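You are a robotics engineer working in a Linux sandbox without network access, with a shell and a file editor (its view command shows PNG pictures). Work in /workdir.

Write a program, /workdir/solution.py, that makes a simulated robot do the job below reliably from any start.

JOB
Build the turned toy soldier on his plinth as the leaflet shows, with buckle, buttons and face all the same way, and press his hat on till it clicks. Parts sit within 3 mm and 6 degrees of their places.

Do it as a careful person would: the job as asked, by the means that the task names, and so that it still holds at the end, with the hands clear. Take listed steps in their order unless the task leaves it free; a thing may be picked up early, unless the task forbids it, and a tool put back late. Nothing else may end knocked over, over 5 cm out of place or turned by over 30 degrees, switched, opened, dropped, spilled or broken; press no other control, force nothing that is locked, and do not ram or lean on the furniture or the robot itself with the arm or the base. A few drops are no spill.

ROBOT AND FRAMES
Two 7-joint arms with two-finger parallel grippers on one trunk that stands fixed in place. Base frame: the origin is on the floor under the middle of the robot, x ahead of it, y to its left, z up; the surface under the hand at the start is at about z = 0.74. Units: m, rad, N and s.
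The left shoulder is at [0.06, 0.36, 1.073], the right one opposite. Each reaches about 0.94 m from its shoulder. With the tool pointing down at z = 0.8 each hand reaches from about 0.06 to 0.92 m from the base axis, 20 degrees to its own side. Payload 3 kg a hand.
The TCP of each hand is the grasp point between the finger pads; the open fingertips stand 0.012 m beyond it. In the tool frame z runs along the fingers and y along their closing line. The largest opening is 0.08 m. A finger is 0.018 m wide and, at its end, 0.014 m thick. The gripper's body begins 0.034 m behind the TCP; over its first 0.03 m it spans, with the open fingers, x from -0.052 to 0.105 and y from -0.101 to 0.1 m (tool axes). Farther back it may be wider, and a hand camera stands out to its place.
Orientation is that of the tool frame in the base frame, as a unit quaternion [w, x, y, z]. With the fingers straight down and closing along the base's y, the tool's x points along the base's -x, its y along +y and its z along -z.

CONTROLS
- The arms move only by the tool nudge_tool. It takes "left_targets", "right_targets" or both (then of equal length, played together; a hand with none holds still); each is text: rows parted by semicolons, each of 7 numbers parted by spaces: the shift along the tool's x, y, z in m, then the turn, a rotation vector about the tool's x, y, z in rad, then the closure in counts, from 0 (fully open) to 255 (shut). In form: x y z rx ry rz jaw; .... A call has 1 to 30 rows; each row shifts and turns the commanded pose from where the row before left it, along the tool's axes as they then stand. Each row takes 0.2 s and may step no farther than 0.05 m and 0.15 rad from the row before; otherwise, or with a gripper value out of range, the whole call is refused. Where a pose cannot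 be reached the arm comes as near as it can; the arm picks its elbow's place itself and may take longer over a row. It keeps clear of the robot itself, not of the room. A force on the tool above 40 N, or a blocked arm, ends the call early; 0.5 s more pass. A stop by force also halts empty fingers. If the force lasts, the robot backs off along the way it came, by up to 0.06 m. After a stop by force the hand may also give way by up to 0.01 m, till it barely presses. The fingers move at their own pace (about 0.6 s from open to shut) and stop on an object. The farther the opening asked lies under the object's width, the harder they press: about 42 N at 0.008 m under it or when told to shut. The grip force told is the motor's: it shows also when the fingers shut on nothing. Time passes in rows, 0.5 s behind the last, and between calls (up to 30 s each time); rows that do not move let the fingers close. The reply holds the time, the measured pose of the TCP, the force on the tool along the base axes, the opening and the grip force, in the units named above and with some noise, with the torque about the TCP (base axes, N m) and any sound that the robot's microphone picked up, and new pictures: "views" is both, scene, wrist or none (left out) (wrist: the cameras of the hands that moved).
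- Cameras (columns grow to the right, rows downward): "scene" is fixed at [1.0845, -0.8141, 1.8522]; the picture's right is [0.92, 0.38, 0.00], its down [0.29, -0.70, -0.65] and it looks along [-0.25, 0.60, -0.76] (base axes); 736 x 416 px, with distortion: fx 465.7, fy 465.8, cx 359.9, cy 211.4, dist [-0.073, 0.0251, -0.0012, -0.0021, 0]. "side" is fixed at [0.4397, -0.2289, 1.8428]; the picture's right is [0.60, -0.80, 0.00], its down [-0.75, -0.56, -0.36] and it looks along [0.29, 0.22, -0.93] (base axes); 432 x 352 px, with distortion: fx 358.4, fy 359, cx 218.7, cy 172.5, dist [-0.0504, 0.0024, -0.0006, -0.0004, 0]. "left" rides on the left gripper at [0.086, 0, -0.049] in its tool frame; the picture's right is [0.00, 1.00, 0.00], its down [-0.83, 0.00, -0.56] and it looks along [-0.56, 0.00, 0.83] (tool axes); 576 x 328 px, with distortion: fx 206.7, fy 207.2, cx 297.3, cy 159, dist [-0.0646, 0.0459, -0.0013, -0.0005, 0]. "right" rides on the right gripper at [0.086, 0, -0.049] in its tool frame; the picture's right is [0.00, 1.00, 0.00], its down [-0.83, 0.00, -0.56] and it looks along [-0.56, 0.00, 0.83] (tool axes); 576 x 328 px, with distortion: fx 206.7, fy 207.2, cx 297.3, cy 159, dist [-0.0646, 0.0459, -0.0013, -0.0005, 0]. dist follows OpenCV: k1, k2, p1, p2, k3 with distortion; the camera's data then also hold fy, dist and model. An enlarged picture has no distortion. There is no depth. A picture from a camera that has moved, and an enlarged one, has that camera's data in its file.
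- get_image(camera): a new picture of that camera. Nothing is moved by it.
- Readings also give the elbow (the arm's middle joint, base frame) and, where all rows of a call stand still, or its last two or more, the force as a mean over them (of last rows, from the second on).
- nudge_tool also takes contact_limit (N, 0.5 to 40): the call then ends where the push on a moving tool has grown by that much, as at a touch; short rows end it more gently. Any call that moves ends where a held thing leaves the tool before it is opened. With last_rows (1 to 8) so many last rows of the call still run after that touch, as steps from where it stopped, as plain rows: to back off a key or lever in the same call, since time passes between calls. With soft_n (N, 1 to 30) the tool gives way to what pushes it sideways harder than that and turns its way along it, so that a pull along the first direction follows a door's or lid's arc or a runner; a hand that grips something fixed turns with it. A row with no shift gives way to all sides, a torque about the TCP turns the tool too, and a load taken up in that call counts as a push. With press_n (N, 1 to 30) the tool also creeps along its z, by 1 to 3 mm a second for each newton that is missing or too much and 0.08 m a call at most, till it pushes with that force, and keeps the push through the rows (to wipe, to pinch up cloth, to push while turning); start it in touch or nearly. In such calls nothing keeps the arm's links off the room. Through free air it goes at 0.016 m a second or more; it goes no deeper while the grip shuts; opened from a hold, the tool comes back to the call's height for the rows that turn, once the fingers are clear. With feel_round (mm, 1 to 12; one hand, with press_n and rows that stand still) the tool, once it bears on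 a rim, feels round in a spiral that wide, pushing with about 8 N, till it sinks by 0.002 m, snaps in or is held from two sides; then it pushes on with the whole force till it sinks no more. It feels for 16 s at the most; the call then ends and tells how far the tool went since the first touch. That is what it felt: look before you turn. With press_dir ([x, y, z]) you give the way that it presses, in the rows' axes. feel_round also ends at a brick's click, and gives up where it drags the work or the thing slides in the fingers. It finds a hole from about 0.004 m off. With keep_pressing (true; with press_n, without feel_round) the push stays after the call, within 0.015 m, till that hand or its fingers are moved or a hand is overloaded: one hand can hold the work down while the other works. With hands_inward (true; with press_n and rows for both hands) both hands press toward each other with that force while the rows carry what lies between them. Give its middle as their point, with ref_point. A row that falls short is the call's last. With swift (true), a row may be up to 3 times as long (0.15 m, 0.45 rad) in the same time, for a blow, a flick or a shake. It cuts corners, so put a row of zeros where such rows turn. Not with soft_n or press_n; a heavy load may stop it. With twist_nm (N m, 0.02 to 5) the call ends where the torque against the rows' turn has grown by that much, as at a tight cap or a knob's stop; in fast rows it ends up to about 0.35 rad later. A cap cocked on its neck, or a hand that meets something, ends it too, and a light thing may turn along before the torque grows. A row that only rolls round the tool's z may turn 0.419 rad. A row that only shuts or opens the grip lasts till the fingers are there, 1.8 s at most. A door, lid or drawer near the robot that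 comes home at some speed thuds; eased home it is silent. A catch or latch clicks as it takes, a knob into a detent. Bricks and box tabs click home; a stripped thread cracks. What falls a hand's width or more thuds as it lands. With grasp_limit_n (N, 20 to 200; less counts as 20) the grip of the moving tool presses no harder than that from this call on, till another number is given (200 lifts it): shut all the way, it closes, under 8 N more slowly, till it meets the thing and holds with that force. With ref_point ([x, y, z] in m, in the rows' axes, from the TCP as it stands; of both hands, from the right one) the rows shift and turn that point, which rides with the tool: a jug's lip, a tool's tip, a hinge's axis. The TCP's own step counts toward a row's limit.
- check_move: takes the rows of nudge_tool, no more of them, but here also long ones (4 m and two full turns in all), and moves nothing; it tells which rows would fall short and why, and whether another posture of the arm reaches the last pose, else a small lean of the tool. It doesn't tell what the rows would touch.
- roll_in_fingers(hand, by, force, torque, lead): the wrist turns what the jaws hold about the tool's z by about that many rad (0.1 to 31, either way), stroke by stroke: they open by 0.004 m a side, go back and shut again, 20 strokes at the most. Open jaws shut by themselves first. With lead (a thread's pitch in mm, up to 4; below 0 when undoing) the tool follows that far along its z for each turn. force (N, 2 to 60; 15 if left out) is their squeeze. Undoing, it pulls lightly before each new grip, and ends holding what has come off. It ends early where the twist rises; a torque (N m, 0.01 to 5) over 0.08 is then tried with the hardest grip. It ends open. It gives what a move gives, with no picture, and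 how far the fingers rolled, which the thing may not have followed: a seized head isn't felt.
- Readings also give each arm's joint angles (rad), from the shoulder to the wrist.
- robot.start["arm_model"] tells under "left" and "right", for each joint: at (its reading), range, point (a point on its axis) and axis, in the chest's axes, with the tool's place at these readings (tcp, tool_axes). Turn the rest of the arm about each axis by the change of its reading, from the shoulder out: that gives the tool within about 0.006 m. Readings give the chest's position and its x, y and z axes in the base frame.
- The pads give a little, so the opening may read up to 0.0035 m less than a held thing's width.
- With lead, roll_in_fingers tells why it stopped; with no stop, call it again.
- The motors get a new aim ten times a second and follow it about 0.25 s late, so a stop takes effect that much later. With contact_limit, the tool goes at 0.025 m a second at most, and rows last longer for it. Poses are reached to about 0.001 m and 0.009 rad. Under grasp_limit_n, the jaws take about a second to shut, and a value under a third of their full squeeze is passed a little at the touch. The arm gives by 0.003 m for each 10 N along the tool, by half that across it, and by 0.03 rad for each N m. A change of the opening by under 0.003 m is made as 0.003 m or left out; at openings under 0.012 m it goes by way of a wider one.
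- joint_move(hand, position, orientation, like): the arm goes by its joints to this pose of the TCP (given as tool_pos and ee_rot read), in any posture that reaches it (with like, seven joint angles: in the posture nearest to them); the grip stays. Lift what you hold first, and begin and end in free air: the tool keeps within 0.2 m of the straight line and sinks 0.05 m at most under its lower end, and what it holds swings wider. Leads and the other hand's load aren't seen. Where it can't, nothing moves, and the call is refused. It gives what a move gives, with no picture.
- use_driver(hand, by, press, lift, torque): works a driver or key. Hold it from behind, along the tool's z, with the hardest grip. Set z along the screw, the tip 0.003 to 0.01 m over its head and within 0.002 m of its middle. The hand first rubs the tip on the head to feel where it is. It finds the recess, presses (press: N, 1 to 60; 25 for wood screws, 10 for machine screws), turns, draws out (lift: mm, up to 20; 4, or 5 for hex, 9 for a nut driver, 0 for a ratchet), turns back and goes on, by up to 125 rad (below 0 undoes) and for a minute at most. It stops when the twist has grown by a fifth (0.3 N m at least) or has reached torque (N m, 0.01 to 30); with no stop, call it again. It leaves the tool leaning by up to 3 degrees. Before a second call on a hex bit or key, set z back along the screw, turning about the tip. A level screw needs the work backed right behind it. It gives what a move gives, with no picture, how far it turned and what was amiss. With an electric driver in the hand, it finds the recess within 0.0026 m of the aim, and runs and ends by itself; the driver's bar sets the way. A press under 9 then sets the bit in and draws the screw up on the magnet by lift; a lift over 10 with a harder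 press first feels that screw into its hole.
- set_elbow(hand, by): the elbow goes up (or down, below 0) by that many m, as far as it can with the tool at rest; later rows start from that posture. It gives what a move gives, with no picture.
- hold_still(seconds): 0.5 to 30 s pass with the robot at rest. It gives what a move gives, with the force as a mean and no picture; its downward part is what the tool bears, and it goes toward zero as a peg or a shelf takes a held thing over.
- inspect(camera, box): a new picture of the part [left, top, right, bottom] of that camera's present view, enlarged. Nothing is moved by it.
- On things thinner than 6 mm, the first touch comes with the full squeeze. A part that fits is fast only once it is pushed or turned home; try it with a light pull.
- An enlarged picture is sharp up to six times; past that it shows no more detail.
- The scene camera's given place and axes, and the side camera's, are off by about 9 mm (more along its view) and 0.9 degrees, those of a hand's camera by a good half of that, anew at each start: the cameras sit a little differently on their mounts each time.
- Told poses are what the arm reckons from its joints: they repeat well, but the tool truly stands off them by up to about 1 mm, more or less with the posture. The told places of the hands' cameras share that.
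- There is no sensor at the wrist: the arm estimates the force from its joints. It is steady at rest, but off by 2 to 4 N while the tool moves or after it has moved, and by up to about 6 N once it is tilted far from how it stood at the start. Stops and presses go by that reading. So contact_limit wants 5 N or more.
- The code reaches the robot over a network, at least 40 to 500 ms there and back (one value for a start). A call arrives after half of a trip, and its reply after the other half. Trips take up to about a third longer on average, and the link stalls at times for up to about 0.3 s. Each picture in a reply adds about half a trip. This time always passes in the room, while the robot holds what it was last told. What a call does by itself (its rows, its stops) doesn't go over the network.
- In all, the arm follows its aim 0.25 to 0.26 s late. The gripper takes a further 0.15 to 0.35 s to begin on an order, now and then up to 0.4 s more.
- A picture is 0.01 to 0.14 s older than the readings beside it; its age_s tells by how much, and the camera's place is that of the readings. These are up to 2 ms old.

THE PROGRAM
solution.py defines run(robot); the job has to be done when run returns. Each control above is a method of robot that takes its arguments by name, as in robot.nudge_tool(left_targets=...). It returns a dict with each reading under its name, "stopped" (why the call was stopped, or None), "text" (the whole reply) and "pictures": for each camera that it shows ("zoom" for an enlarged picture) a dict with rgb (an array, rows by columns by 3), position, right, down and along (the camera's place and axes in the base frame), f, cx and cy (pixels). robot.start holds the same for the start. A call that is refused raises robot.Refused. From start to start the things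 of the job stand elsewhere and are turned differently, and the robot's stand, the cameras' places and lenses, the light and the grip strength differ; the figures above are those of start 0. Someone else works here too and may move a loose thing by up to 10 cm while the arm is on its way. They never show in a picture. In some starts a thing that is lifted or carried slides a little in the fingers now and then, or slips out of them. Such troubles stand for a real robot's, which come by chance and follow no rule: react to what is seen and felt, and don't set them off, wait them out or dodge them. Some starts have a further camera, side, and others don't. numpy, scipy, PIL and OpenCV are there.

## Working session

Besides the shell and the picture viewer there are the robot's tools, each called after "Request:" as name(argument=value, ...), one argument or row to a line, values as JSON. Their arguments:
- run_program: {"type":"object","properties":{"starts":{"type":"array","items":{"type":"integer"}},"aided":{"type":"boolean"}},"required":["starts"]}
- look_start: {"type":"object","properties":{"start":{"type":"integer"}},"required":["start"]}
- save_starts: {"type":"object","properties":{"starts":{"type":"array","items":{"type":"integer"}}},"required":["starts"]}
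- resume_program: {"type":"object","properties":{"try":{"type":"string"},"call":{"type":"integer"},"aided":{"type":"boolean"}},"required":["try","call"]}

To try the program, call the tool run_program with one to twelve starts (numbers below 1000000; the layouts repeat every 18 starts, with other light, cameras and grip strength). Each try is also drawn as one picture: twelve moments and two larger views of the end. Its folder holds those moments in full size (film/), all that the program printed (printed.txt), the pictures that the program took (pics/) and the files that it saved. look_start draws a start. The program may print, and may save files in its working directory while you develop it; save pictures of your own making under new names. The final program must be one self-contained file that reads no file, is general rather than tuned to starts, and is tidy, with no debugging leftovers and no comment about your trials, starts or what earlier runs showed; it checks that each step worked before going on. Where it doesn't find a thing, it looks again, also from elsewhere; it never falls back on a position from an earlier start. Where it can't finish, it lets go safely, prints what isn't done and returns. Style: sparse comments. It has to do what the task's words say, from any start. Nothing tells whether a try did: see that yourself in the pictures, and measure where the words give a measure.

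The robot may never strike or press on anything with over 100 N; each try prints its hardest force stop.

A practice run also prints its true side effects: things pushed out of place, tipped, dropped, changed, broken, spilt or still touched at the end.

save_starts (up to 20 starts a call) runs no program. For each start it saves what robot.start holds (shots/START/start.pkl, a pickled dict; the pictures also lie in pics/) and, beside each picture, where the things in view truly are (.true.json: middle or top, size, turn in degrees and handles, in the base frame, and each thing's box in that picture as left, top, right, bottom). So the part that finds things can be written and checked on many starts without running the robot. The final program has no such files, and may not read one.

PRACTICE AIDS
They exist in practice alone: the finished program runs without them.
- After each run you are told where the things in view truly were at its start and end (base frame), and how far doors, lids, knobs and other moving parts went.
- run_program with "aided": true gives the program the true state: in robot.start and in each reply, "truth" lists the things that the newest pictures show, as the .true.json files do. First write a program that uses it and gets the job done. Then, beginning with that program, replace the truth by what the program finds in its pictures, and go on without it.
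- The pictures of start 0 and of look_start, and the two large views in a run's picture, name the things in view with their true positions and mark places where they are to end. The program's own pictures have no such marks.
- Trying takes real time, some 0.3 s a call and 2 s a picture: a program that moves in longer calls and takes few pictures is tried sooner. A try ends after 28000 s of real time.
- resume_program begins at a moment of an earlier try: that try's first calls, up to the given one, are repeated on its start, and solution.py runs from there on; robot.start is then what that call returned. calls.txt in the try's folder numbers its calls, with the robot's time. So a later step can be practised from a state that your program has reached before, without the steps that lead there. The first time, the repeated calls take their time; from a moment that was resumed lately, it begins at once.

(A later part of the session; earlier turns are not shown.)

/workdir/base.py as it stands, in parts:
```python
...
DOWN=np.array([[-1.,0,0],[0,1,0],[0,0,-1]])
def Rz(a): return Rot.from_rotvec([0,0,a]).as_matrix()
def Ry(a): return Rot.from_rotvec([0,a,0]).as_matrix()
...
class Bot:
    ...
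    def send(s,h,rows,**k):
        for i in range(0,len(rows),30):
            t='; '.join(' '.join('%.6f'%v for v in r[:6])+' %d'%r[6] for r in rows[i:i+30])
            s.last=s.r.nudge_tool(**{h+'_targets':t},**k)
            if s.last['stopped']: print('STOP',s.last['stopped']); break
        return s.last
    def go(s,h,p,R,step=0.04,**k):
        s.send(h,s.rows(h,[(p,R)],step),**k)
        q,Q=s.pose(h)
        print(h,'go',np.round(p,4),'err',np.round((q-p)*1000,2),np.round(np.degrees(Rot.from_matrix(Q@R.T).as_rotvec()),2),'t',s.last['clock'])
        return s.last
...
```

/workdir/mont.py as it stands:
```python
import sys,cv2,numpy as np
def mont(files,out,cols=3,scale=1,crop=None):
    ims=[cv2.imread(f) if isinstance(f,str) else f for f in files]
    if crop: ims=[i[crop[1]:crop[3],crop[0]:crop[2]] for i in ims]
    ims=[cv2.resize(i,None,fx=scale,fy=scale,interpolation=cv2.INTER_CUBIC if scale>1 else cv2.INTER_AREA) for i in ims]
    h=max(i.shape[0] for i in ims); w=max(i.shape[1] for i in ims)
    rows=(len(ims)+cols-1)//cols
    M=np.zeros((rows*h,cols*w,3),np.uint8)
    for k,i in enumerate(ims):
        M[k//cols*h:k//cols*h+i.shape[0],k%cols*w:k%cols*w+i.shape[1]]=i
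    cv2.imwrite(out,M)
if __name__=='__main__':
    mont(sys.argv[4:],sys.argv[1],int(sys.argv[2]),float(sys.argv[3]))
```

```bash
cd /workdir; mkdir -p src; cat > src/a_geom.py <<'E'
import itertools
from dataclasses import dataclass, field

import cv2
import numpy as np
from scipy.optimize import linear_sum_assignment
from scipy.spatial.transform import Rotation

MM = 0.001
DEG = np.pi / 180
UP = np.array([0.0, 0.0, 1.0])


# ---------------------------------------------------------------- poses

def unit(v):
    return v / np.maximum(np.linalg.norm(v, axis=-1, keepdims=True), 1e-12)


def rot(vec):
    return Rotation.from_rotvec(vec).as_matrix()


def rotvec(R):
    return Rotation.from_matrix(R).as_rotvec()


def rot_x(a):
    return rot([a, 0, 0])


def rot_y(a):
    return rot([0, a, 0])


def rot_z(a):
    return rot([0, 0, a])


def pose(p=(0, 0, 0), R=None):
    T = np.eye(4)
    T[:3, 3] = p
    if R is not None:
        T[:3, :3] = R
    return T


def inv(T):
    return pose(-T[:3, :3].T @ T[:3, 3], T[:3, :3].T)


def apply(T, points):
    return np.asarray(points) @ T[:3, :3].T + T[:3, 3]


def shifted(T, by):
    return pose(T[:3, 3] + by, T[:3, :3])


def heading(v):
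    return np.arctan2(v[1], v[0])


def wrap(a):
    return (a + np.pi) % (2 * np.pi) - np.pi


def angle_between(a, b):
    return np.arccos(np.clip(unit(a) @ unit(b), -1, 1))


def swing(a, b):
    """The shortest turn that takes direction a to direction b."""
    axis = np.cross(a, b)
    if np.linalg.norm(axis) < 1e-9:
        axis = np.cross(a, [0.6, 0.8, 0.1])
    return rot(unit(axis) * angle_between(a, b))


# ---------------------------------------------------------------- shapes

WOOD, MAT, RED, BLUE, GOLD, WHITE, BLACK, SKIN, DOWEL, BROWN, STEEL = range(11)


class Solid:
    """A profile of (radius, height, paint) in mm, swept round a point, a line or a rectangle."""

    def __init__(self, profile, at=(0, 0, 0), core=(0, 0), sides=48, turn=None, closed=True):
        profile = np.array(profile, float)
        self.r, self.z = profile[:, 0] * MM, profile[:, 1] * MM
        self.paint = profile[:, 2].astype(int)
        self.core = np.array(core) * MM
        self.frame = pose(np.array(at) * MM, turn)
        self.sides, self.closed = sides, closed

    def distance(self, points):
        p = (points - self.frame[:3, 3]) @ self.frame[:3, :3]
        dx, dy, z = abs(p[..., 0]) - self.core[0], abs(p[..., 1]) - self.core[1], p[..., 2]
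        out = np.hypot(np.maximum(dx, 0), np.maximum(dy, 0)) + np.minimum(np.maximum(dx, dy), 0)
        out -= np.interp(z, self.z, self.r)
        up = np.maximum(self.z[0] - z, z - self.z[-1])
        return np.hypot(np.maximum(out, 0), np.maximum(up, 0)) + np.minimum(np.maximum(out, up), 0)

    def mesh(self):
        """Edges (ends, the normals of the faces beside them, crispness) and spots on the faces."""
        a = (np.arange(self.sides) + 0.5) * 2 * np.pi / self.sides
        round_ = np.c_[np.cos(a), np.sin(a)] * (1 + np.pi ** 2 / 3 / self.sides ** 2)
        outline = self.r[:, None, None] * round_ + np.sign(round_) * self.core
        v = np.dstack([outline, np.repeat(self.z[:, None], self.sides, 1)])
        w = np.roll(v, -1, 1)
        walls = unit(np.cross(w[1:] - v[:-1], v[1:] - w[:-1]))
        cap = np.tile(UP, (1, self.sides, 1))
        faces = np.concatenate([-cap, walls, cap])
        paint = np.r_[self.paint[0], self.paint]
        rings = (v, w, faces[:-1], faces[1:], np.repeat((paint[:-1] != paint[1:])[:, None], self.sides, 1))
        seams = (v[:-1], v[1:], np.roll(walls, 1, 1), walls, np.zeros(walls.shape[:2], bool))
        p, q, n, m = (np.concatenate([x, y]).reshape(-1, 3) for x, y in zip(rings[:4], seams[:4]))
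        painted = np.concatenate([rings[4], seams[4]]).ravel()
        crisp = np.where(painted, 1.0, 0.5 * ((n * m).sum(1) < 0.82))

        spots = []
        for k in range(len(self.z) - 1):
            rows = max(1, int(np.hypot(self.z[k + 1] - self.z[k], self.r[k + 1] - self.r[k]) / 0.004))
            for s in (np.arange(rows) + 0.5) / rows:
                for t in (0.5,) if self.sides > 4 and not self.core.any() else np.linspace(0.05, 0.95, 9):
                    mix = [v[j] * (1 - t) + w[j] * t for j in (k, k + 1)]
                    area = np.linalg.norm(np.cross(w[k + 1] - v[k], v[k + 1] - w[k]), axis=1) / 2 / rows
                    area = area if self.sides > 4 and not self.core.any() else area / 9
                    spots.append(np.c_[mix[0] * (1 - s) + mix[1] * s, walls[k], area, 0 * area + self.paint[k]])
        half = self.core + self.r.max()
        step = max(0.002, np.sqrt(half[0] * half[1]) / 7)
        grid = np.array([(x, y, 0) for x in np.arange(step / 2 - half[0], half[0], step)
                         for y in np.arange(step / 2 - half[1], half[1], step)]).reshape(-1, 3)
        for k, way in ((0, -1), (-1, 1)):
            gap = np.linalg.norm(np.maximum(abs(grid[:, :2]) - self.core, 0), axis=1)
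            g = grid[gap <= self.r[k]] + self.z[k] * UP
            spots.append(np.c_[g, np.tile([0, 0, way, step ** 2, self.paint[k]], (len(g), 1))])
        spots = np.concatenate(spots)
        R = self.frame[:3, :3].T
        spots[:, :3], spots[:, 3:6] = apply(self.frame, spots[:, :3]), spots[:, 3:6] @ R
        return np.c_[apply(self.frame, p), apply(self.frame, q), n @ R, m @ R, crisp], spots


def box(low, high, paint):
    low, high = np.array(low, float), np.array(high, float)
    mid = (low + high) / 2
    return Solid([(0.01, low[2], paint), (0.01, high[2], paint)], (*mid[:2], 0), (high - mid)[:2], sides=4)


def ball(at, r, paint):
    a = np.linspace(0.1, np.pi - 0.1, 9)
    return Solid([(r * np.sin(t), -r * np.cos(t), paint) for t in a], at, sides=16)


def peg(x, y, r, z0, z1, chamfer):
    return Solid([(r, z0, DOWEL), (r, z1 - chamfer, DOWEL), (r - chamfer, z1, DOWEL)], (x, y, 0), sides=24)


class Shape:
    """Solids, and the mouths of holes as (x, y, z, radius, facing) in mm."""

    def __init__(self, solids, mouths=()):
        self.solids = solids
        edges, spots = map(list, zip(*(s.mesh() for s in solids)))
        spots = np.concatenate(spots)
        a = np.linspace(0, 2 * np.pi, 25)
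        for x, y, z, r, way in mouths:
            ring = np.c_[x + r * np.cos(a), y + r * np.sin(a), z + 0 * a] * MM
            edges.append(np.c_[ring[:-1], ring[1:], np.tile([0, 0, way, 0, 0, way, 1], (24, 1))])
            spots = spots[np.linalg.norm(spots[:, :3] / MM - (x, y, z), axis=1) > r + 0.5]
        self.edges = np.concatenate(edges)
        self.spots = spots[self.distance(spots[:, :3] + spots[:, 3:6] * 0.3 * MM) > 0]
        corners = self.edges[:, :3]
        self.middle = (corners.min(0) + corners.max(0)) / 2
        self.size = np.linalg.norm(corners - self.middle, axis=1).max()
        self.height = corners[:, 2].max()

    def distance(self, points):
        return np.min([s.distance(points) for s in self.solids], axis=0)
E
cat > src/c_vision.py <<'E'
# ---------------------------------------------------------------- pictures

class View:
    """An undistorted picture, its camera's pose, and the things known to stand in the way."""

    def __init__(self, rgb, f, centre, camera, blockers=()):
        self.rgb, self.f, self.centre, self.camera = rgb, f, np.array(centre), camera
        self.blockers = list(blockers)
        self.smooth = cv2.GaussianBlur(rgb.astype(np.float32), (0, 0), 0.7)

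    def project(self, points):
        p = (points - self.camera[:3, 3]) @ self.camera[:3, :3]
        return self.centre + self.f * p[..., :2] / np.maximum(p[..., 2:], 1e-3)

    def inside(self, uv, margin=2):
        h, w = self.rgb.shape[:2]
        return (uv[..., 0] > margin) & (uv[..., 0] < w - 1 - margin) & (uv[..., 1] > margin) & (uv[..., 1] < h - 1 - margin)


def sample(image, uv):
    uv = uv.astype(np.float32)
    return cv2.remap(image, uv[..., 0], uv[..., 1], cv2.INTER_LINEAR, borderMode=cv2.BORDER_REPLICATE)


def hidden(points, eye, shape, T, margin):
    """Which points the shape at T hides from the eye."""
    back = inv(T)
    points, eye = apply(back, points), apply(back, eye)
    way = unit(eye - points)
    along = ((shape.middle - points) * way).sum(1)
    room = (shape.size + 0.002) ** 2 - ((shape.middle - points) ** 2).sum(1) + along ** 2
    half = np.sqrt(np.maximum(room, 0))
    live = np.flatnonzero((room > 0) & (along + half > 0))
    t, end = np.maximum(along - half, 0.8 * MM), along + half
    out = np.zeros(len(points), bool)
    for _ in range(40):
        if not len(live):
            break
        d = shape.distance(points[live] + way[live] * t[live, None])
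        out[live[d < margin]] = True
        t[live] += np.maximum(0.8 * d, 0.3 * MM + 0.08 * np.minimum(t[live], 0.015))
        live = live[(d >= margin) & (t[live] < end[live])]
    return out


def visible(view, shape, T, points, margin=0.6 * MM):
    world, eye = apply(T, points), view.camera[:3, 3]
    keep = np.flatnonzero(view.inside(view.project(world)))
    for other, at, gap in [(shape, T, -0.12 * MM)] + [(s, at, margin) for s, at in view.blockers]:
        keep = keep[~hidden(world[keep], eye, other, at, gap)]
    return keep


def outline(view, shape, T, count=400):
    """Points on the edges that the view should show: place, direction, weight, and which edge where."""
    e = shape.edges
    to_eye = unit(apply(inv(T), view.camera[:3, 3]) - (e[:, :3] + e[:, 3:6]) / 2)
    a, b = (e[:, 6:9] * to_eye).sum(1), (e[:, 9:12] * to_eye).sum(1)
    weight = np.where(a * b < 0, 1.0, e[:, 12] * (a > 0))
    k = np.flatnonzero(weight)
    length = np.linalg.norm(np.cross(e[k, 3:6] - e[k, :3], to_eye[k]), axis=1)
    total = np.cumsum(length)
    at = (np.arange(count) + 0.5) / count * total[-1]
    i = np.searchsorted(total, at)
    k, s = k[i], ((total[i] - at) / length[i])[:, None]
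    points = e[k, :3] * s + e[k, 3:6] * (1 - s)
    keep = visible(view, shape, T, points)
    return points[keep], unit(e[k, 3:6] - e[k, :3])[keep], weight[k][keep], (k[keep], s[keep])


def across(view, T, points, ways):
    world = apply(T, points)
    uv = view.project(world)
    t = unit(view.project(world + 1e-4 * ways @ T[:3, :3].T) - uv)
    return uv, np.c_[-t[:, 1], t[:, 0]]


def find_edges(view, uv, normal, reach):
    """The offset along each normal to the likeliest edge, and how clear that edge is."""
    step = 0.5 if reach < 6 else 1.0
    s = np.arange(-np.ceil(reach / step) - 2, np.ceil(reach / step) + 3) * step
    line = uv[:, None] + s[None, :, None] * normal[:, None]
    side = normal[:, None, ::-1] * [1.2, -1.2]
    colour = (sample(view.smooth, line - side) + sample(view.smooth, line) + sample(view.smooth, line + side)) / 3
    change = (colour[:, 2:] - colour[:, :-2]) / (2 * step)
    grey = change.mean(2)
    g = np.sqrt(grey ** 2 + 2 * ((change - grey[..., None]) ** 2).sum(2))
    mid = g[:, 1:-1]
    strength = mid / (0.03 * colour[:, 2:-2].mean(2) + 1.5)
    clear = strength ** 2 / (1 + strength ** 2)
    peak = (mid >= g[:, :-2]) & (mid > g[:, 2:])
    score = peak * clear * strength ** 0.25 * np.exp(-(s[2:-2] / reach) ** 2)
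    rows, k = np.arange(len(uv)), score.argmax(1)
    lo, top, hi = g[rows, k], g[rows, k + 1], g[rows, k + 2]
    offset = s[k + 2] + step * np.clip((lo - hi) / (2 * np.minimum(lo - 2 * top + hi, -1e-6)), -1, 1)
    return offset, clear[rows, k] * peak[rows, k]
E
cat > shapes0.py <<'E'
P=dict(
plinth=dict(prof=[(55,0,BROWN),(55,8,BROWN),(52,10,BROWN),(50,15,BROWN),(44,22,BROWN)],peg=[13,4,94,1.5]),
boot=dict(prof=[(10.5,0,BLACK),(11.8,2,BLACK),(11.8,8,BLACK),(10.3,14,BLACK),(10.8,22,GOLD),(12,22.1,GOLD),(12,25,GOLD),(11.2,25.1,BLACK),(11.2,26,BLACK)],m=[5.2]),
leg=dict(prof=[(9.3,0,WHITE),(10,0.8,WHITE),(11.1,10,WHITE),(11.5,20,WHITE),(10.5,33.2,WHITE),(9.8,34,WHITE)],m=[5.2]),
skirt=dict(prof=[(28,0,GOLD),(28,2.5,RED),(27,10,RED),(23.5,19,RED)],peg=[13,3,39,1],m=[13,4.5]),
belt=dict(prof=[(23.5,0,BLACK),(23.5,9,BLACK)],m=[12,3.4],buckle=[7.5,22,25.5,.5,8.5]),
chest=dict(prof=[(22,0,RED),(23.5,8,RED),(25.5,20,RED),(26,32,RED),(24.5,39,RED),(21,42,RED)],peg=[12,3,50,1]),
yoke=dict(prof=[(14,0,BLUE),(14,10,BLUE)],core=[35],peg=[0,4,23,1.2],m=[12,3.4,37,7]),
arm=dict(prof=[(6,10,WHITE),(6,15,RED),(6,60,RED)],top=[(10.5,60,GOLD),(10.5,69,GOLD),(7,73,GOLD)],ball=[5.5,5.5]),
head=dict(prof=[(15,0,GOLD),(15,3,SKIN),(18,7,SKIN),(19,18,SKIN),(17.5,33,SKIN)],peg=[0,3.5,50,1.2],nose=[20,16,2.6]),
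brim=dict(prof=[(25,0,BLACK),(26,1,BLACK),(26,4,BLACK),(25,5,BLACK)],m=[5]),
hat=dict(prof=[(18.5,0,GOLD),(18.5,5,BLUE),(18,5.1,BLUE),(21,33,BLUE),(20,34,BLUE)],m=[4.2]),
plume=dict(prof=[(4,15,WHITE),(7,20,WHITE),(8,26,WHITE),(6.5,33,WHITE),(3.5,37.5,WHITE),(0.5,39,WHITE)],ring=[(5,12,GOLD),(5,15,GOLD)],stem=[(2,0,DOWEL),(2.8,1,DOWEL),(2.8,12,DOWEL)]),
)
def build(n,p):
    S=[Solid(p['prof'],core=(p['core'][0],0) if 'core' in p else (0,0))]; M=[]; H=p['prof'][-1][1]
    for k in('top','ring','stem'):
        if k in p: S.append(Solid(p[k],sides=32))
    if 'peg' in p:
        d,r,z,c=p['peg']
        for s in((1,-1) if n not in('yoke','head') else (0,)):
            S.append(peg(*((0,s*d) if n=='skirt' else (s*d,0)),r,H,z,c))
    m=p.get('m')
    if n in('boot','leg','brim','hat'): M=[(0,0,H,m[0],1),(0,0,0,m[0],-1)]
    if n=='skirt': M=[(s*m[0],0,H,m[1],1) for s in(1,-1)]
    if n=='belt':
        M=[(0,s*m[0],H,m[1],1) for s in(1,-1)]; a,b,c,d,e=p['buckle']; S.append(box((-a,-c,d),(a,-b,e),GOLD))
    if n=='yoke': M=[(s*m[k],0,H,m[k+1],1) for s in(1,-1) for k in(0,2)]
    if n=='arm': S.append(ball((0,0,p['ball'][0]),p['ball'][1],SKIN))
    if n=='head': S.append(ball((0,-p['nose'][0],p['nose'][1]),p['nose'][2],SKIN))
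    return Shape(S,M)
KIND={'dowelled plinth':'plinth','boot':'boot','trouser leg':'leg','coat skirt':'skirt','belt':'belt','buttoned chest':'chest','shoulder yoke':'yoke','arm':'arm','painted head':'head','hat brim':'brim','tall hat':'hat','plume':'plume'}
E
cat > ident0.py <<'E'
import pickle,sys
for f in('src/a_geom.py','src/c_vision.py','shapes0.py'): exec(open(f).read())
from mont import mont
np.set_printoptions(precision=2,suppress=True,linewidth=170)
L=pickle.load(open('runs/005_start1/close.pkl','rb'))
HE={'right':np.array([2,-2.5,3.5,-9,-8,4.]),'left':np.array([1,1.2,4.4,-4.4,4.5,-16.])}
def campose(c):
    u,_,w=np.linalg.svd(np.stack([c['right'],c['down'],c['along']],1)); return pose(c['position'],u@w)
def delta(x): return pose(x[:3]*MM,rot(x[3:]*MM))
def draw(v,sh,T,sc=2,crop=(108,468)):
    im=cv2.resize(v.rgb[...,::-1],None,fx=sc,fy=sc,interpolation=cv2.INTER_CUBIC)
    p,t,w,_=outline(v,sh,T,300)
    for q,k in zip((v.project(apply(T,p))+.5)*sc-.5,w): cv2.circle(im,tuple((q*16).astype(int)),14,(0,255,0) if k==1 else (255,255,0),-1,cv2.LINE_AA,4)
    return im[:,int(crop[0]*sc):int(crop[1]*sc)]
OBJ=[]
for i in range(0,len(L),3):
    t=L[i]['t'];n=KIND[t['name']];sh=build(n,P[n])
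    R=rot_z(t['yaw']*DEG)
    if n=='arm': R=R@rot_x(-85*DEG)
    if n=='leg' and t['tilt']: R=R@rot_x(90*DEG)
    T=pose(np.array(t['centre'])-R@[0,0,sh.height/2],R)
    vs=[]
    for l in L[i:i+3]:
        c=l['c'];v=View(c['rgb'],c['f'],(c['cx'],c['cy']),campose(c)@delta(HE[l['h']]));v.told=campose(c);v.h=l['h'];vs.append(v)
    OBJ.append(dict(n=n,T=T,vs=vs,t=t))
if __name__=='__main__':
    ims=[draw(v,build(o['n'],P[o['n']]),o['T'],1) for o in OBJ for v in o['vs'][:3:2]]
    mont(ims,'v/a.png',6,0.9)
E
python3 ident0.py
```

```text
(no output)
```

View /workdir/v/a.png

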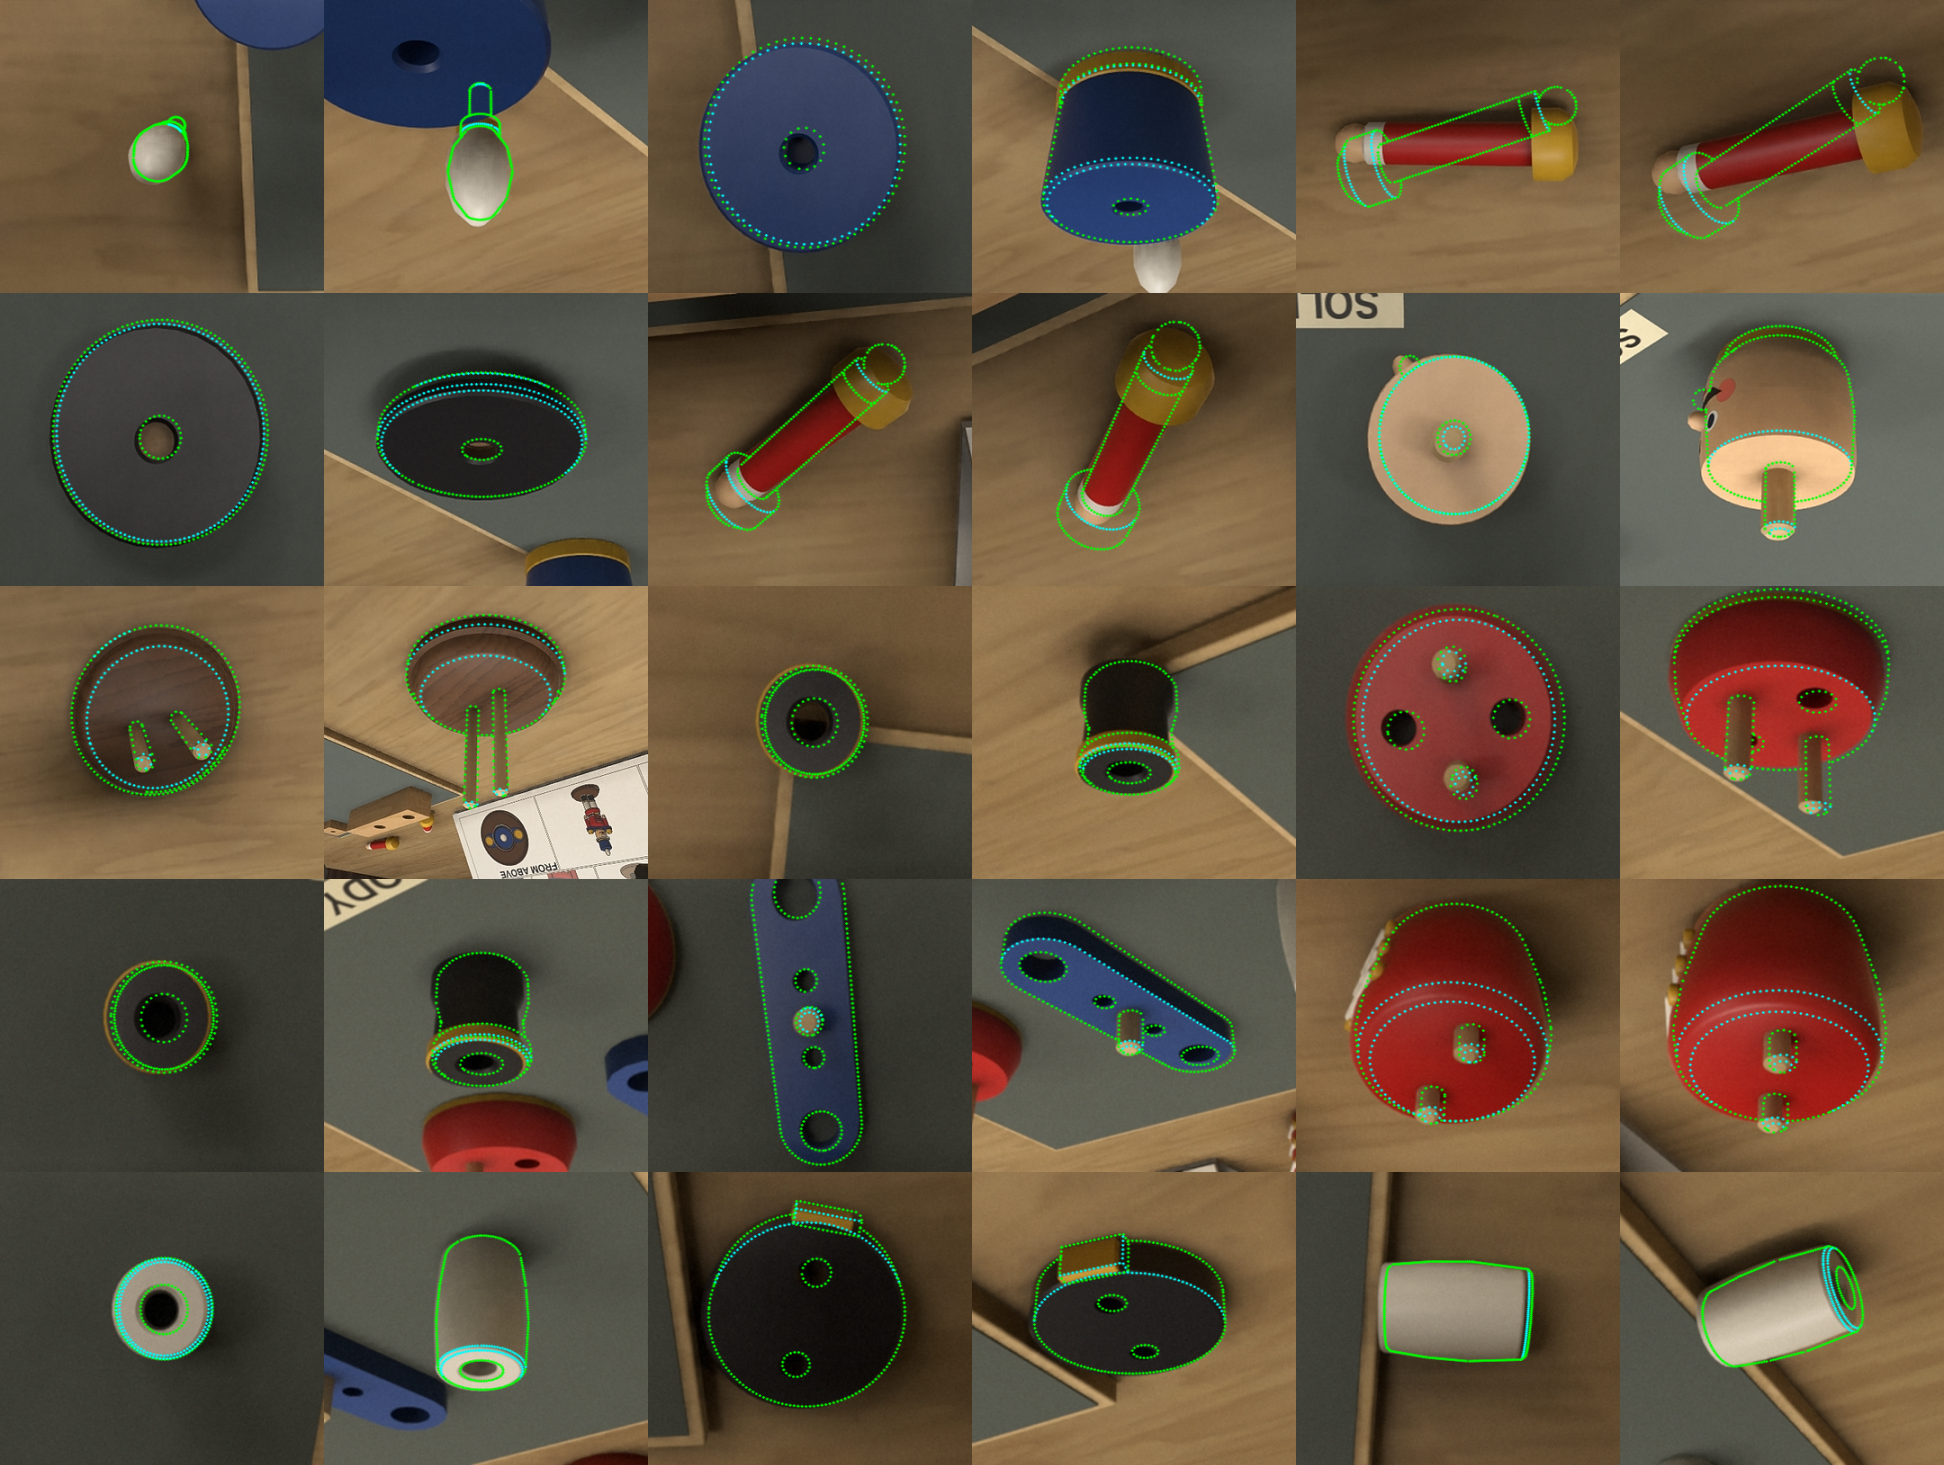

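```bash
cd /workdir; cat > src/d_kin.py <<'E'
# ---------------------------------------------------------------- the arms' geometry

class Chain:
    """One arm's joints. All methods take many postures at once."""

    def __init__(self, model, chest):
        self.at = np.array(model["at"])
        self.low, self.high = np.array(model["range"]).T
        self.points = apply(chest, model["point"])
        self.axes = unit(np.array(model["axis"]) @ chest[:3, :3].T)
        self.tool = chest @ pose(model["tcp"], squared(np.array(model["tool_axes"]).T))
        self.shoulder = self.points[0]
        self.skews = np.cross(np.eye(3), self.axes[:, None])

    def forward(self, q):
        """The tool's pose, and each joint's point and axis."""
        turn = q - self.at
        R, p = np.tile(np.eye(3), (len(q), 1, 1)), np.zeros((len(q), 3))
        points, axes = [], []
        for k, K in enumerate(self.skews):
            points.append(p + R @ self.points[k])
            axes.append(R @ self.axes[k])
            s, c = np.sin(turn[:, k, None, None]), np.cos(turn[:, k, None, None])
            R = R @ (np.eye(3) + s * K + (1 - c) * (K @ K))
            p = points[-1] - R @ self.points[k]
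        T = np.tile(np.eye(4), (len(q), 1, 1))
        T[:, :3, :3], T[:, :3, 3] = R @ self.tool[:3, :3], p + R @ self.tool[:3, 3]
        return T, np.stack(points, 1), np.stack(axes, 1)

    def solve(self, targets, q, rounds=30):
        """Postures near q that reach the targets, and whether they do."""
        low, high = self.low + 0.07, self.high - 0.07
        low[3] = ELBOW_STRAIGHTEST
        q = np.clip(q, low, high)
        scale = np.array([1, 1, 1, 0.2, 0.2, 0.2])
        for k in range(rounds + 1):
            T, points, axes = self.forward(q)
            miss = np.c_[targets[..., :3, 3] - T[:, :3, 3],
                         rotvec(targets[..., :3, :3] @ T[:, :3, :3].transpose(0, 2, 1))] * scale
            reached = np.linalg.norm(miss, axis=1) < 0.3 * MM
            if k == rounds or reached.all():
                return q, reached
            J = np.dstack([np.cross(axes, T[:, None, :3, 3] - points), axes]) * scale
            damping = (2e-5 + 0.05 * (miss ** 2).sum(1))[:, None, None] * np.eye(6)
            for _ in range(2):
                step = (J @ np.linalg.solve(J.transpose(0, 2, 1) @ J + damping, miss[..., None]))[..., 0]
                J = J * ~(((q <= low) & (step < 0)) | ((q >= high) & (step > 0)))[..., None]
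            q = np.clip(q + np.clip(step, -0.5, 0.5), low, high)
E
cat >> src/a_geom.py <<'E'
E
python3 - <<'E'
s=open('/workdir/src/a_geom.py').read()
s=s.replace("def pose(p=","""def squared(M):
    u, _, v = np.linalg.svd(M)
    return u @ v


def pose(p=""")
open('/workdir/src/a_geom.py','w').write(s)
E
cat > k0.py <<'E'
import pickle,time
for f in('src/a_geom.py','src/d_kin.py'): exec(open(f).read())
ELBOW_STRAIGHTEST=0.5
np.set_printoptions(precision=3,suppress=True,linewidth=170)
d=pickle.load(open('shots/1/start.pkl','rb'))
L=pickle.load(open('runs/006_start1/cal.pkl','rb'))
for h in('left','right'):
    ch=Chain(d['arm_model'][h],pose(d['chest position'],np.array(d['chest axes']).T))
    T,p,a=ch.forward(np.zeros((1,7)));print(T[0],p[0].T*1000,a[0].T)
    V=[l for l in L if l['h']==h and l['tag']=='ba']
    T,p,a=ch.forward(np.array([l['q'] for l in V]))
    print((T[:,:3,3]-[l['pose'][0] for l in V]).T*1000)
    t=time.time();q,ok=ch.solve(T,np.tile(ch.at,(len(V),1)));print(ok,time.time()-t)
E
python3 k0.py
cat > t1.py <<'E'
def run(robot):
    b=Bot(robot); h='right'
    d=robot.start
    ch=Chain(d['arm_model'][h],pose(d['chest position'],np.array(d['chest axes']).T))
    b.go('left',[0.45,0.4,1.05],DOWN)
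    def jm(T,seed):
        q,ok=ch.solve(T[None],np.array([seed],float),60); q=q[0]
        x,y,z,w=Rot.from_matrix(T[:3,:3]).as_quat()
        t0=b.last['clock']
        try: b.last=robot.joint_move(hand=h,position=[float(v) for v in T[:3,3]],orientation=[float(v) for v in(w,x,y,z)],like=[float(v) for v in q])
        except robot.Refused as e: print('REFUSED',ok,np.round(q,2),e); return
        p,R=b.pose(h)
        print(ok,np.round(q,2),np.round(b.last[h+'_joint angles']-q,2),np.round((p-T[:3,3])*1000,1),np.round(rotvec(R@T[:3,:3].T)/DEG,2),round(b.last['clock']-t0,1),b.last['stopped'])
    def hold():
        b.send(h,[[0]*7]*2); print('  hold',np.round(b.last[h+'_joint angles'],2),b.pose(h)[0])
    jm(pose([0.7,-0.3,0.95],DOWN),ch.at); print(b.last['text'][-400:]);hold()
    jm(pose([0.7,-0.3,0.95],DOWN),ch.at+[0.7,0,-0.7,0,0,0,0]);hold()
    b.go(h,[0.7,-0.3,0.88],DOWN);hold()
    jm(pose([0.7,-0.3,0.95],Rz(np.pi)@DOWN),ch.at+[0,0,0,0,0,0,-3]);hold()
    for tilt,xs in((0,(0.84,0.85,0.855)),(25,(0.91,0.925,0.93)),(45,(0.93,0.945,0.95,0.955))):
        for x in xs:
            jm(pose([x,-0.45,0.80],Ry(-tilt*DEG)@Rz(np.pi)@DOWN),[0,1,0,1.0,0,0.6,-3.1])
        hold()
        jm(pose([0.8,-0.45,0.9],Ry(-tilt*DEG)@Rz(np.pi)@DOWN),[0,1,0,1.0,0,0.6,-3.1])
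        for x in xs:
            b.go(h,[x,-0.45,0.80],Ry(-tilt*DEG)@Rz(np.pi)@DOWN,0.02);print('   ',b.last[h+'_joint angles'],b.last[h+'_wrist_force'])
        print(robot.check_move(right_targets='0 0 0.02 0 0 0 0')['text'])
    for phi in(60,90,110):
        jm(pose([0.7,-0.3,1.05],DOWN),ch.at)
        jm(pose([0.7,-0.1,1.0],Rz(0.4)@Ry(-phi*DEG)@Rz(np.pi)@DOWN),[0.4,0,0,2.2,0,-0.3,-3.1]);hold()
        jm(pose([0.7,-0.1,1.0],Rz(1.2)@Ry(-phi*DEG)@Rz(np.pi)@DOWN),[0.0,0.3,0,2.0,-1.5,1,-2]);hold()
E
(cat base.py src/a_geom.py src/d_kin.py; echo "ELBOW_STRAIGHTEST=0.47"; cat t1.py) > solution.py
```

```text
[[ 1.     0.    -0.    -0.028]
 [-0.     1.     0.     0.36 ]
 [ 0.    -0.     1.     1.98 ]
 [ 0.     0.     0.     1.   ]] [[  60.172   60.172   60.195  142.639   60.155   60.155  -27.799]
 [ 359.988  359.988  359.984  360.005  360.026  360.026  360.043]
 [1072.9   1072.9   1388.865 1388.908 1772.942 1772.942 1879.94 ]] [[ 0.  0.  0.  0.  0.  0.  0.]
 [ 0.  1.  0.  1. -0.  1. -0.]
 [-1.  0. -1.  0. -1. -0. -1.]]
[[ 0.321 -0.256  0.057  0.566  0.12  -0.37   0.583  0.034  0.349 -0.004  0.299 -0.149  0.495  0.064]
 [-0.16  -0.146 -0.683  0.178 -0.131 -1.273  1.032  0.46   0.917  0.053 -0.04  -0.051 -0.223  0.47 ]
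 [ 0.263 -0.762 -0.218  0.143 -0.747 -0.518  0.018 -0.293  0.341  0.589 -0.226 -0.678 -0.076  0.165]]
[ True  True  True  True  True  True  True  True  True  True  True  True  True  True] 0.0028400421142578125
[[ 1.     0.     0.    -0.028]
 [-0.     1.    -0.    -0.36 ]
 [-0.     0.     1.     1.98 ]
 [ 0.     0.     0.     1.   ]] [[  60.028   60.028   60.011  142.465   59.893   59.893  -28.027]
 [-360.012 -360.012 -360.04  -360.011 -360.034 -360.034 -360.034]
 [1072.9   1072.9   1388.851 1388.898 1772.909 1772.909 1880.002]] [[ 0.  0. -0.  0. -0.  0.  0.]
 [ 0.  1. -0.  1. -0.  1. -0.]
 [ 1.  0.  1.  0.  1.  0.  1.]]
[[-0.321 -0.035 -0.393 -0.158 -0.381  0.034 -0.003 -0.075  0.179 -0.188  0.036 -0.475  0.283 -0.445]
 [ 0.244 -0.218 -0.573 -0.67   0.426  0.459 -0.167 -0.624  0.161 -0.226 -0.634 -0.182 -0.902 -0.041]
 [-0.039 -0.331 -1.008 -0.193 -0.219 -0.154 -0.26  -0.942  0.288 -0.501 -0.267 -0.748 -0.041 -0.616]]
[ True  True  True  True  True  True  True  True  True  True  True  True  True  True] 0.0023910999298095703
```

Request:
run_program(
  starts=[1],
  aided=true,
)

```text
start 1: the program ran to its end; ended at 102 s after 53 calls; force stops 0; side effects: none; picture: runs/009_start1/film.png
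truly, at the start (base frame, m): dowelled plinth middle [0.744, -0.025, 0.787], turned -84.0 degrees; boot middle [0.582, 0.156, 0.762], turned -99.0 degrees; trouser leg middle [0.736, 0.334, 0.766], turned 140.0 degrees; boot middle [0.644, 0.244, 0.762], turned -95.0 degrees; trouser leg middle [0.671, 0.41, 0.751], turned 178.0 degrees; coat skirt middle [0.72, 0.191, 0.768], turned -83.0 degrees; belt middle [0.83, 0.404, 0.744], turned -110.0 degrees; buttoned chest middle [0.91, 0.269, 0.765], turned -32.0 degrees; shoulder yoke middle [0.743, 0.262, 0.76], turned 5.0 degrees; arm middle [0.92, -0.285, 0.748], turned -138.0 degrees; arm middle [0.942, -0.425, 0.748], turned -169.0 degrees; painted head middle [0.647, -0.251, 0.774], turned -57.0 degrees; hat brim middle [0.665, -0.393, 0.759], turned -90.0 degrees; plume middle [0.818, -0.466, 0.759], turned 93.0 degrees; tall hat middle [0.761, -0.429, 0.766], turned -41.0 degrees; soldier body board middle [0.721, 0.261, 0.744], turned -95.0 degrees
truly, at the end (base frame, m): dowelled plinth middle [0.744, -0.025, 0.787], turned -84.0 degrees; boot middle [0.582, 0.156, 0.762], turned -99.0 degrees; trouser leg middle [0.736, 0.334, 0.766], turned 140.0 degrees; boot middle [0.644, 0.244, 0.762], turned -95.0 degrees; trouser leg middle [0.671, 0.41, 0.751], turned 178.0 degrees; coat skirt middle [0.72, 0.191, 0.768], turned -83.0 degrees; belt middle [0.83, 0.404, 0.744], turned -110.0 degrees; buttoned chest middle [0.91, 0.269, 0.765], turned -32.0 degrees; shoulder yoke middle [0.743, 0.262, 0.76], turned 5.0 degrees; arm middle [0.92, -0.285, 0.748], turned -138.0 degrees; arm middle [0.942, -0.425, 0.748], turned -169.0 degrees; painted head middle [0.647, -0.251, 0.774], turned -57.0 degrees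; hat brim middle [0.665, -0.393, 0.759], turned -90.0 degrees; plume middle [0.818, -0.466, 0.759], turned 93.0 degrees; tall hat middle [0.761, -0.429, 0.766], turned -41.0 degrees; soldier head board middle [0.74, -0.308, 0.758], turned -90.0 degrees
.   -0.15 -0.    0.15] [-0.5  0.2 -0.7] [-0.04 -0.13  0.11] 3.0 None
right go [ 0.93 -0.45  0.8 ] err [0.4 0.2 0.4] [ 0.06 -0.03  0.15] t 54.8
    [-0.209, 1.299, 0.176, 1.014, -0.073, 0.061, -3.302] [3.4, 0.6, -0.6]
right go [ 0.945 -0.45   0.8  ] err [-0.6 -0.1  0.3] [ 0.07  0.18 -0.47] t 55.8
    [-0.188, 1.382, 0.168, 0.846, -0.073, 0.145, -3.29] [3.6, 2.0, -1.7]
right go [ 0.95 -0.45  0.8 ] err [ 0.6  0.6 -0.4] [ 0.02 -0.03  0.26] t 56.8
    [-0.185, 1.436, 0.183, 0.749, -0.077, 0.185, -3.309] [2.8, 1.9, 0.9]
right go [ 0.955 -0.45   0.8  ] err [-0.3 -1.2 -0.8] [-0.04 -0.03  0.11] t 57.8
    [-0.178, 1.491, 0.188, 0.648, -0.077, 0.234, -3.318] [1.6, 2.2, -1.4]
right hand would fall short: row 1 (row 1: the arm is stretched; short by 0.017 m and 0.0 rad; no clear posture reaches the last pose from here)
[ True] [ 0.09  0.3   0.01  1.72 -0.    1.12  0.09] [ 0.02 -0.   -0.02  0.    0.01 -0.01  0.  ] [-0.2 -0.1  0.1] [ 0.   -0.23 -0.34] 5.8 None
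[False] [ 0.32  0.43  0.07  2.19 -0.   -0.51 -3.18] [ 0.04  0.01 -0.05  0.   -0.03 -0.03  0.04] [-0.3  0.1 -0.2] [ 0.1   0.14 -0.06] 5.4 None
  hold [ 0.36  0.44  0.02  2.2  -0.03 -0.54 -3.14] [ 0.6998 -0.1     1.    ]
[False] [-0.53  1.02  1.    1.41 -2.79 -0.51 -1.51] [-0.41  0.42  0.43  0.56  1.73  0.89 -2.15] [-0.2 -0.6 -0.1] [-0.18  0.1   0.11] 3.5 None
  hold [-0.94  1.44  1.42  1.97 -1.06  0.38 -3.65] [ 0.6999 -0.1002  0.9999]
[ True] [ 0.09  0.3   0.01  1.72 -0.    1.12  0.09] [-0.03 -0.    0.03  0.   -0.01 -0.    0.01] [-0.4  0.   0.4] [-0.23 -0.11 -0.11] 6.0 None
REFUSED [False] [-0.68  1.    1.05  2.07 -0.53 -0.51 -3.58] it found no way there; nothing moved
  hold [ 0.06  0.3   0.04  1.72 -0.02  1.12  0.1 ] [ 0.6996 -0.2999  1.0502]
[False] [-0.7   1.66  1.52  1.35 -2.79 -0.51 -1.69] [-0.26 -0.09 -0.02  0.71  3.31  0.62  2.72] [-0.1 -0.3  0.1] [ 0.   -0.   -0.07] 3.9 None
  hold [-0.96  1.57  1.51  2.06  0.51  0.11  1.03] [ 0.7    -0.1002  0.9999]
[ True] [ 0.09  0.3   0.01  1.72 -0.    1.12  0.09] [-0.  0.  0. -0. -0.  0.  0.] [-0.4 -0.2  0.4] [ 0.    0.11 -0.23] 4.6 None
[False] [-0.64  1.66  1.12  1.63 -1.38 -0.51 -3.58] [-0.18 -0.47  0.08  0.5   3.94  1.65  2.82] [-0.2 -0.4 -0.2] [-0.01  0.13  0.03] 4.4 None
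  hold [-0.82  1.19  1.2   2.13  2.56  1.15 -0.76] [ 0.6998 -0.1001  0.9998]
[False] [-0.72  1.66  1.43  1.42 -2.79 -0.51 -2.  ] [-0.21 -0.18 -0.05  0.51  4.03  1.11  2.38] [ 0.3 -0.3  0. ] [ 0.03 -0.02  0.06] 2.7 None
  hold [-0.93  1.48  1.38  1.93  1.24  0.6   0.37] [ 0.7001 -0.1002  1.    ]
```

```bash
cd /workdir; cut -c1-260 runs/009_start1/printed.txt | head -60
```

```text
left go [0.45 0.4  1.05] err [-0.5 -0.2 -0.5] [-0.23 -0.11  0.  ] t 2.1
[ True] [ 0.08  0.41  0.02  1.83 -0.01  0.9   0.1 ] [ 0.01  0.   -0.01 -0.    0.01 -0.   -0.01] [0.1 0.  0.2] [0.11 0.   0.23] 2.0 None
[0.7001, -0.3, 0.9502]
right_ee_rot: [0.0, -0.002, 1.0, 0.001]
right_wrist_force: [1.5, 0.4, 0.9]
right_wrist_torque: [-0.06, 0.2, -0.13]
right_width: 0.0799
right_finger_force: 0.1
right_joint angles: [0.084, 0.412, 0.012, 1.826, -0.003, 0.904, 0.093]
right_elbow: [0.2609, -0.3422, 1.3301]
chest position: [0.0001, 0.0, 1.0729]
chest axes: [[1.0, 0.0, 0.0001], [0.0, 1.0, 0.0], [-0.0001, 0.0, 1.0]]
  hold [ 0.08  0.41  0.01  1.83 -0.    0.9   0.09] [ 0.7002 -0.3002  0.95  ]
[ True] [ 0.71  0.52 -0.7   1.81  0.4   0.96 -0.16] [-0.03 -0.01  0.04  0.   -0.02 -0.01  0.02] [ 0.   0.  -0.5] [ 0.11  0.   -0.23] 2.1 None
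  hold [ 0.68  0.51 -0.66  1.82  0.38  0.95 -0.14] [ 0.7001 -0.3     0.9496]
right go [ 0.7  -0.3   0.88] err [-0.6 -0.1  1. ] [ 0.11 -0.11  0.34] t 9.7
  hold [ 0.62  0.61 -0.58  1.84  0.45  0.83 -0.19] [ 0.6994 -0.2998  0.8807]
[ True] [ 0.08  0.41  0.01  1.83 -0.01  0.9  -3.04] [-0.03  0.    0.03 -0.   -0.02  0.01  0.01] [ 0.   0.2 -0.1] [-0.11  0.34  0.23] 4.8 None
  hold [ 0.05  0.41  0.04  1.82 -0.02  0.91 -3.04] [ 0.7    -0.2997  0.9499]
[ True] [-0.12  1.16  0.01  0.93 -0.01  1.05 -3.25] [-0.01 -0.    0.02  0.01 -0.02 -0.    0.  ] [-0.4 -0.3  0.5] [ 0.23 -0.11  0.23] 2.5 None
[ True] [-0.12  1.23  0.01  0.79 -0.01  1.12 -3.25] [-0.01 -0.    0.02  0.   -0.02 -0.    0.  ] [0.3 0.2 0. ] [ 0.23 -0.11  0.23] 1.2 None
[ True] [-0.12  1.29  0.01  0.69 -0.01  1.17 -3.25] [-0.01 -0.    0.02  0.   -0.02 -0.    0.  ] [-0.1  0.1 -1.1] [ 0.23 -0.11  0.23] 1.1 None
  hold [-0.13  1.28  0.03  0.7  -0.03  1.16 -3.25] [ 0.855  -0.4497  0.8002]
[ True] [-0.13  0.81  0.01  1.3  -0.01  1.03 -3.26] [-0.03 -0.    0.04  0.01 -0.03 -0.    0.01] [ 0.2 -0.2  0.6] [ 0.23 -0.23  0.23] 2.0 None
right go [ 0.84 -0.45  0.8 ] err [0. 0. 0.] [-0.34  0.11 -0.34] t 26.9
    [-0.143, 1.161, 0.054, 0.923, -0.061, 1.061, -3.227] [2.9, 0.8, 1.7]
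right go [ 0.85 -0.45  0.8 ] err [-0.6  0.3  0. ] [ 0.23 -0.    0.23] t 27.9
    [-0.141, 1.23, 0.059, 0.794, -0.058, 1.119, -3.241] [1.8, -0.3, 1.0]
right go [ 0.855 -0.45   0.8  ] err [-0.6 -0.6 -0.7] [-0.34  0.23 -0.46] t 28.9
    [-0.134, 1.292, 0.054, 0.682, -0.061, 1.171, -3.231] [2.3, -0.4, 0.7]
every row is in reach
[ True] [-0.14  1.23  0.05  0.95  0.02  0.53 -3.29] [-0.01 -0.    0.01  0.   -0.02 -0.    0.01] [-0.1  0.   0.2] [ 0.16 -0.07 -0.2 ] 2.1 None
[ True] [-0.13  1.35  0.04  0.73  0.02  0.64 -3.28] [-0.01 -0.01  0.02  0.01 -0.02 -0.    0.01] [-0.4  0.   0. ] [ 0.16  0.04 -0.2 ] 1.3 None
[ True] [-0.12  1.42  0.04  0.59  0.02  0.7  -3.28] [-0.01 -0.    0.02  0.01 -0.02 -0.    0.01] [-0.4  0.8 -0.3] [ 0.16  0.04 -0.2 ] 1.3 None
  hold [-0.13  1.42  0.06  0.6  -0.    0.7  -3.27] [ 0.9296 -0.4494  0.7999]
[ True] [-0.18  0.65  0.07  1.74  0.05  0.32 -3.33] [-0.04  0.    0.04  0.   -0.07 -0.    0.06] [-0.7  0.   0. ] [-0.2   0.04 -0.16] 2.8 None
right go [ 0.91 -0.45  0.8 ] err [1.3 0.5 0.6] [ 0.17 -0.18  0.27] t 40.0
    [-0.171, 1.236, 0.11, 0.939, -0.061, 0.536, -3.26] [3.4, 1.0, 0.1]
right go [ 0.925 -0.45   0.8  ] err [-0.5  0.6 -0.4] [-0.11  0.04 -0.02] t 41.1
    [-0.154, 1.347, 0.103, 0.73, -0.065, 0.635, -3.252] [2.9, 2.0, 0.5]
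right go [ 0.93 -0.45  0.8 ] err [ 0.2 -0.6 -0.7] [-0.11  0.04 -0.02] t 42.2
    [-0.145, 1.438, 0.105, 0.56, -0.061, 0.712, -3.257] [3.2, 1.8, -0.3]
right hand would fall short: row 1 (row 1: the arm is stretched; short by 0.018 m and 0.0 rad; no clear posture reaches the last pose from here)
[ True] [-0.19  1.29  0.15  1.02  0.    0.06 -3.35] [-0.01  0.    0.01 -0.   -0.07 -0.    0.05] [-0.1  0.  -0.2] [-0.21 -0.03 -0.09] 2.2 None
[ True] [-0.17  1.38  0.15  0.84  0.    0.14 -3.35] [-0.01  0.01  0.02 -0.01 -0.07  0.    0.05] [0.2 0.4 0.2] [-0.26  0.08  0.02] 1.2 None
[ True] [-0.17  1.42  0.14  0.76  0.    0.18 -3.35] [-0.02  0.01  0.03 -0.01 -0.07  0.    0.04] [ 0.3 -0.3  0.2] [-0.21 -0.03 -0.09] 1.1 None
[ True] [-0.16  1.48  0.14  0.65  0.    0.23 -3.34] [-0.02  0.01  0.03 -0.01 -0.07  0.01  0.04] [ 0.1 -0.1  0.3] [-0.21  0.08 -0.09] 1.2 None
  hold [-0.17  1.49  0.17  0.65 -0.07  0.23 -3.31] [ 0.9551 -0.4501  0.8003]
[ True] [-0.35  0.7   0.24  1.9   0.   -0.21 -3.36] [ 0.01  0.   -0.03 -0.   -0.15 -0.    0.15] [-0.5  0.2 -0.7] [-0.04 -0.13  0.11] 3.0 None
right go [ 0.93 -0.45  0.8 ] err [0.4 0.2 0.4] [ 0.06 -0.03  0.15] t 54.8
    [-0.209, 1.299, 0.176, 1.014, -0.073, 0.061, -3.302] [3.4, 0.6, -0.6]
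right go [ 0.945 -0.45   0.8  ] err [-0.6 -0.1  0.3] [ 0.07  0.18 -0.47] t 55.8
    [-0.188, 1.382, 0.168, 0.846, -0.073, 0.145, -3.29] [3.6, 2.0, -1.7]
right go [ 0.95 -0.45  0.8 ] err [ 0.6  0.6 -0.4] [ 0.02 -0.03  0.26] t 56.8
    [-0.185, 1.436, 0.183, 0.749, -0.077, 0.185, -3.309] [2.8, 1.9, 0.9]
right go [ 0.955 -0.45   0.8  ] err [-0.3 -1.2 -0.8] [-0.04 -0.03  0.11] t 57.8
    [-0.178, 1.491, 0.188, 0.648, -0.077, 0.234, -3.318] [1.6, 2.2, -1.4]
right hand would fall short: row 1 (row 1: the arm is stretched; short by 0.017 m and 0.0 rad; no clear posture reaches the last pose from here)
[ True] [ 0.09  0.3   0.01  1.72 -0.    1.12  0.09] [ 0.02 -0.   -0.02  0.    0.01 -0.01  0.  ] [-0.2 -0.1  0.1] [ 0.   -0.23 -0.34] 5.8 None
[False] [ 0.32  0.43  0.07  2.19 -0.   -0.51 -3.18] [ 0.04  0.01 -0.05  0.   -0.03 -0.03  0.04] [-0.3  0.1 -0.2] [ 0.1   0.14 -0.06] 5.4 None
```

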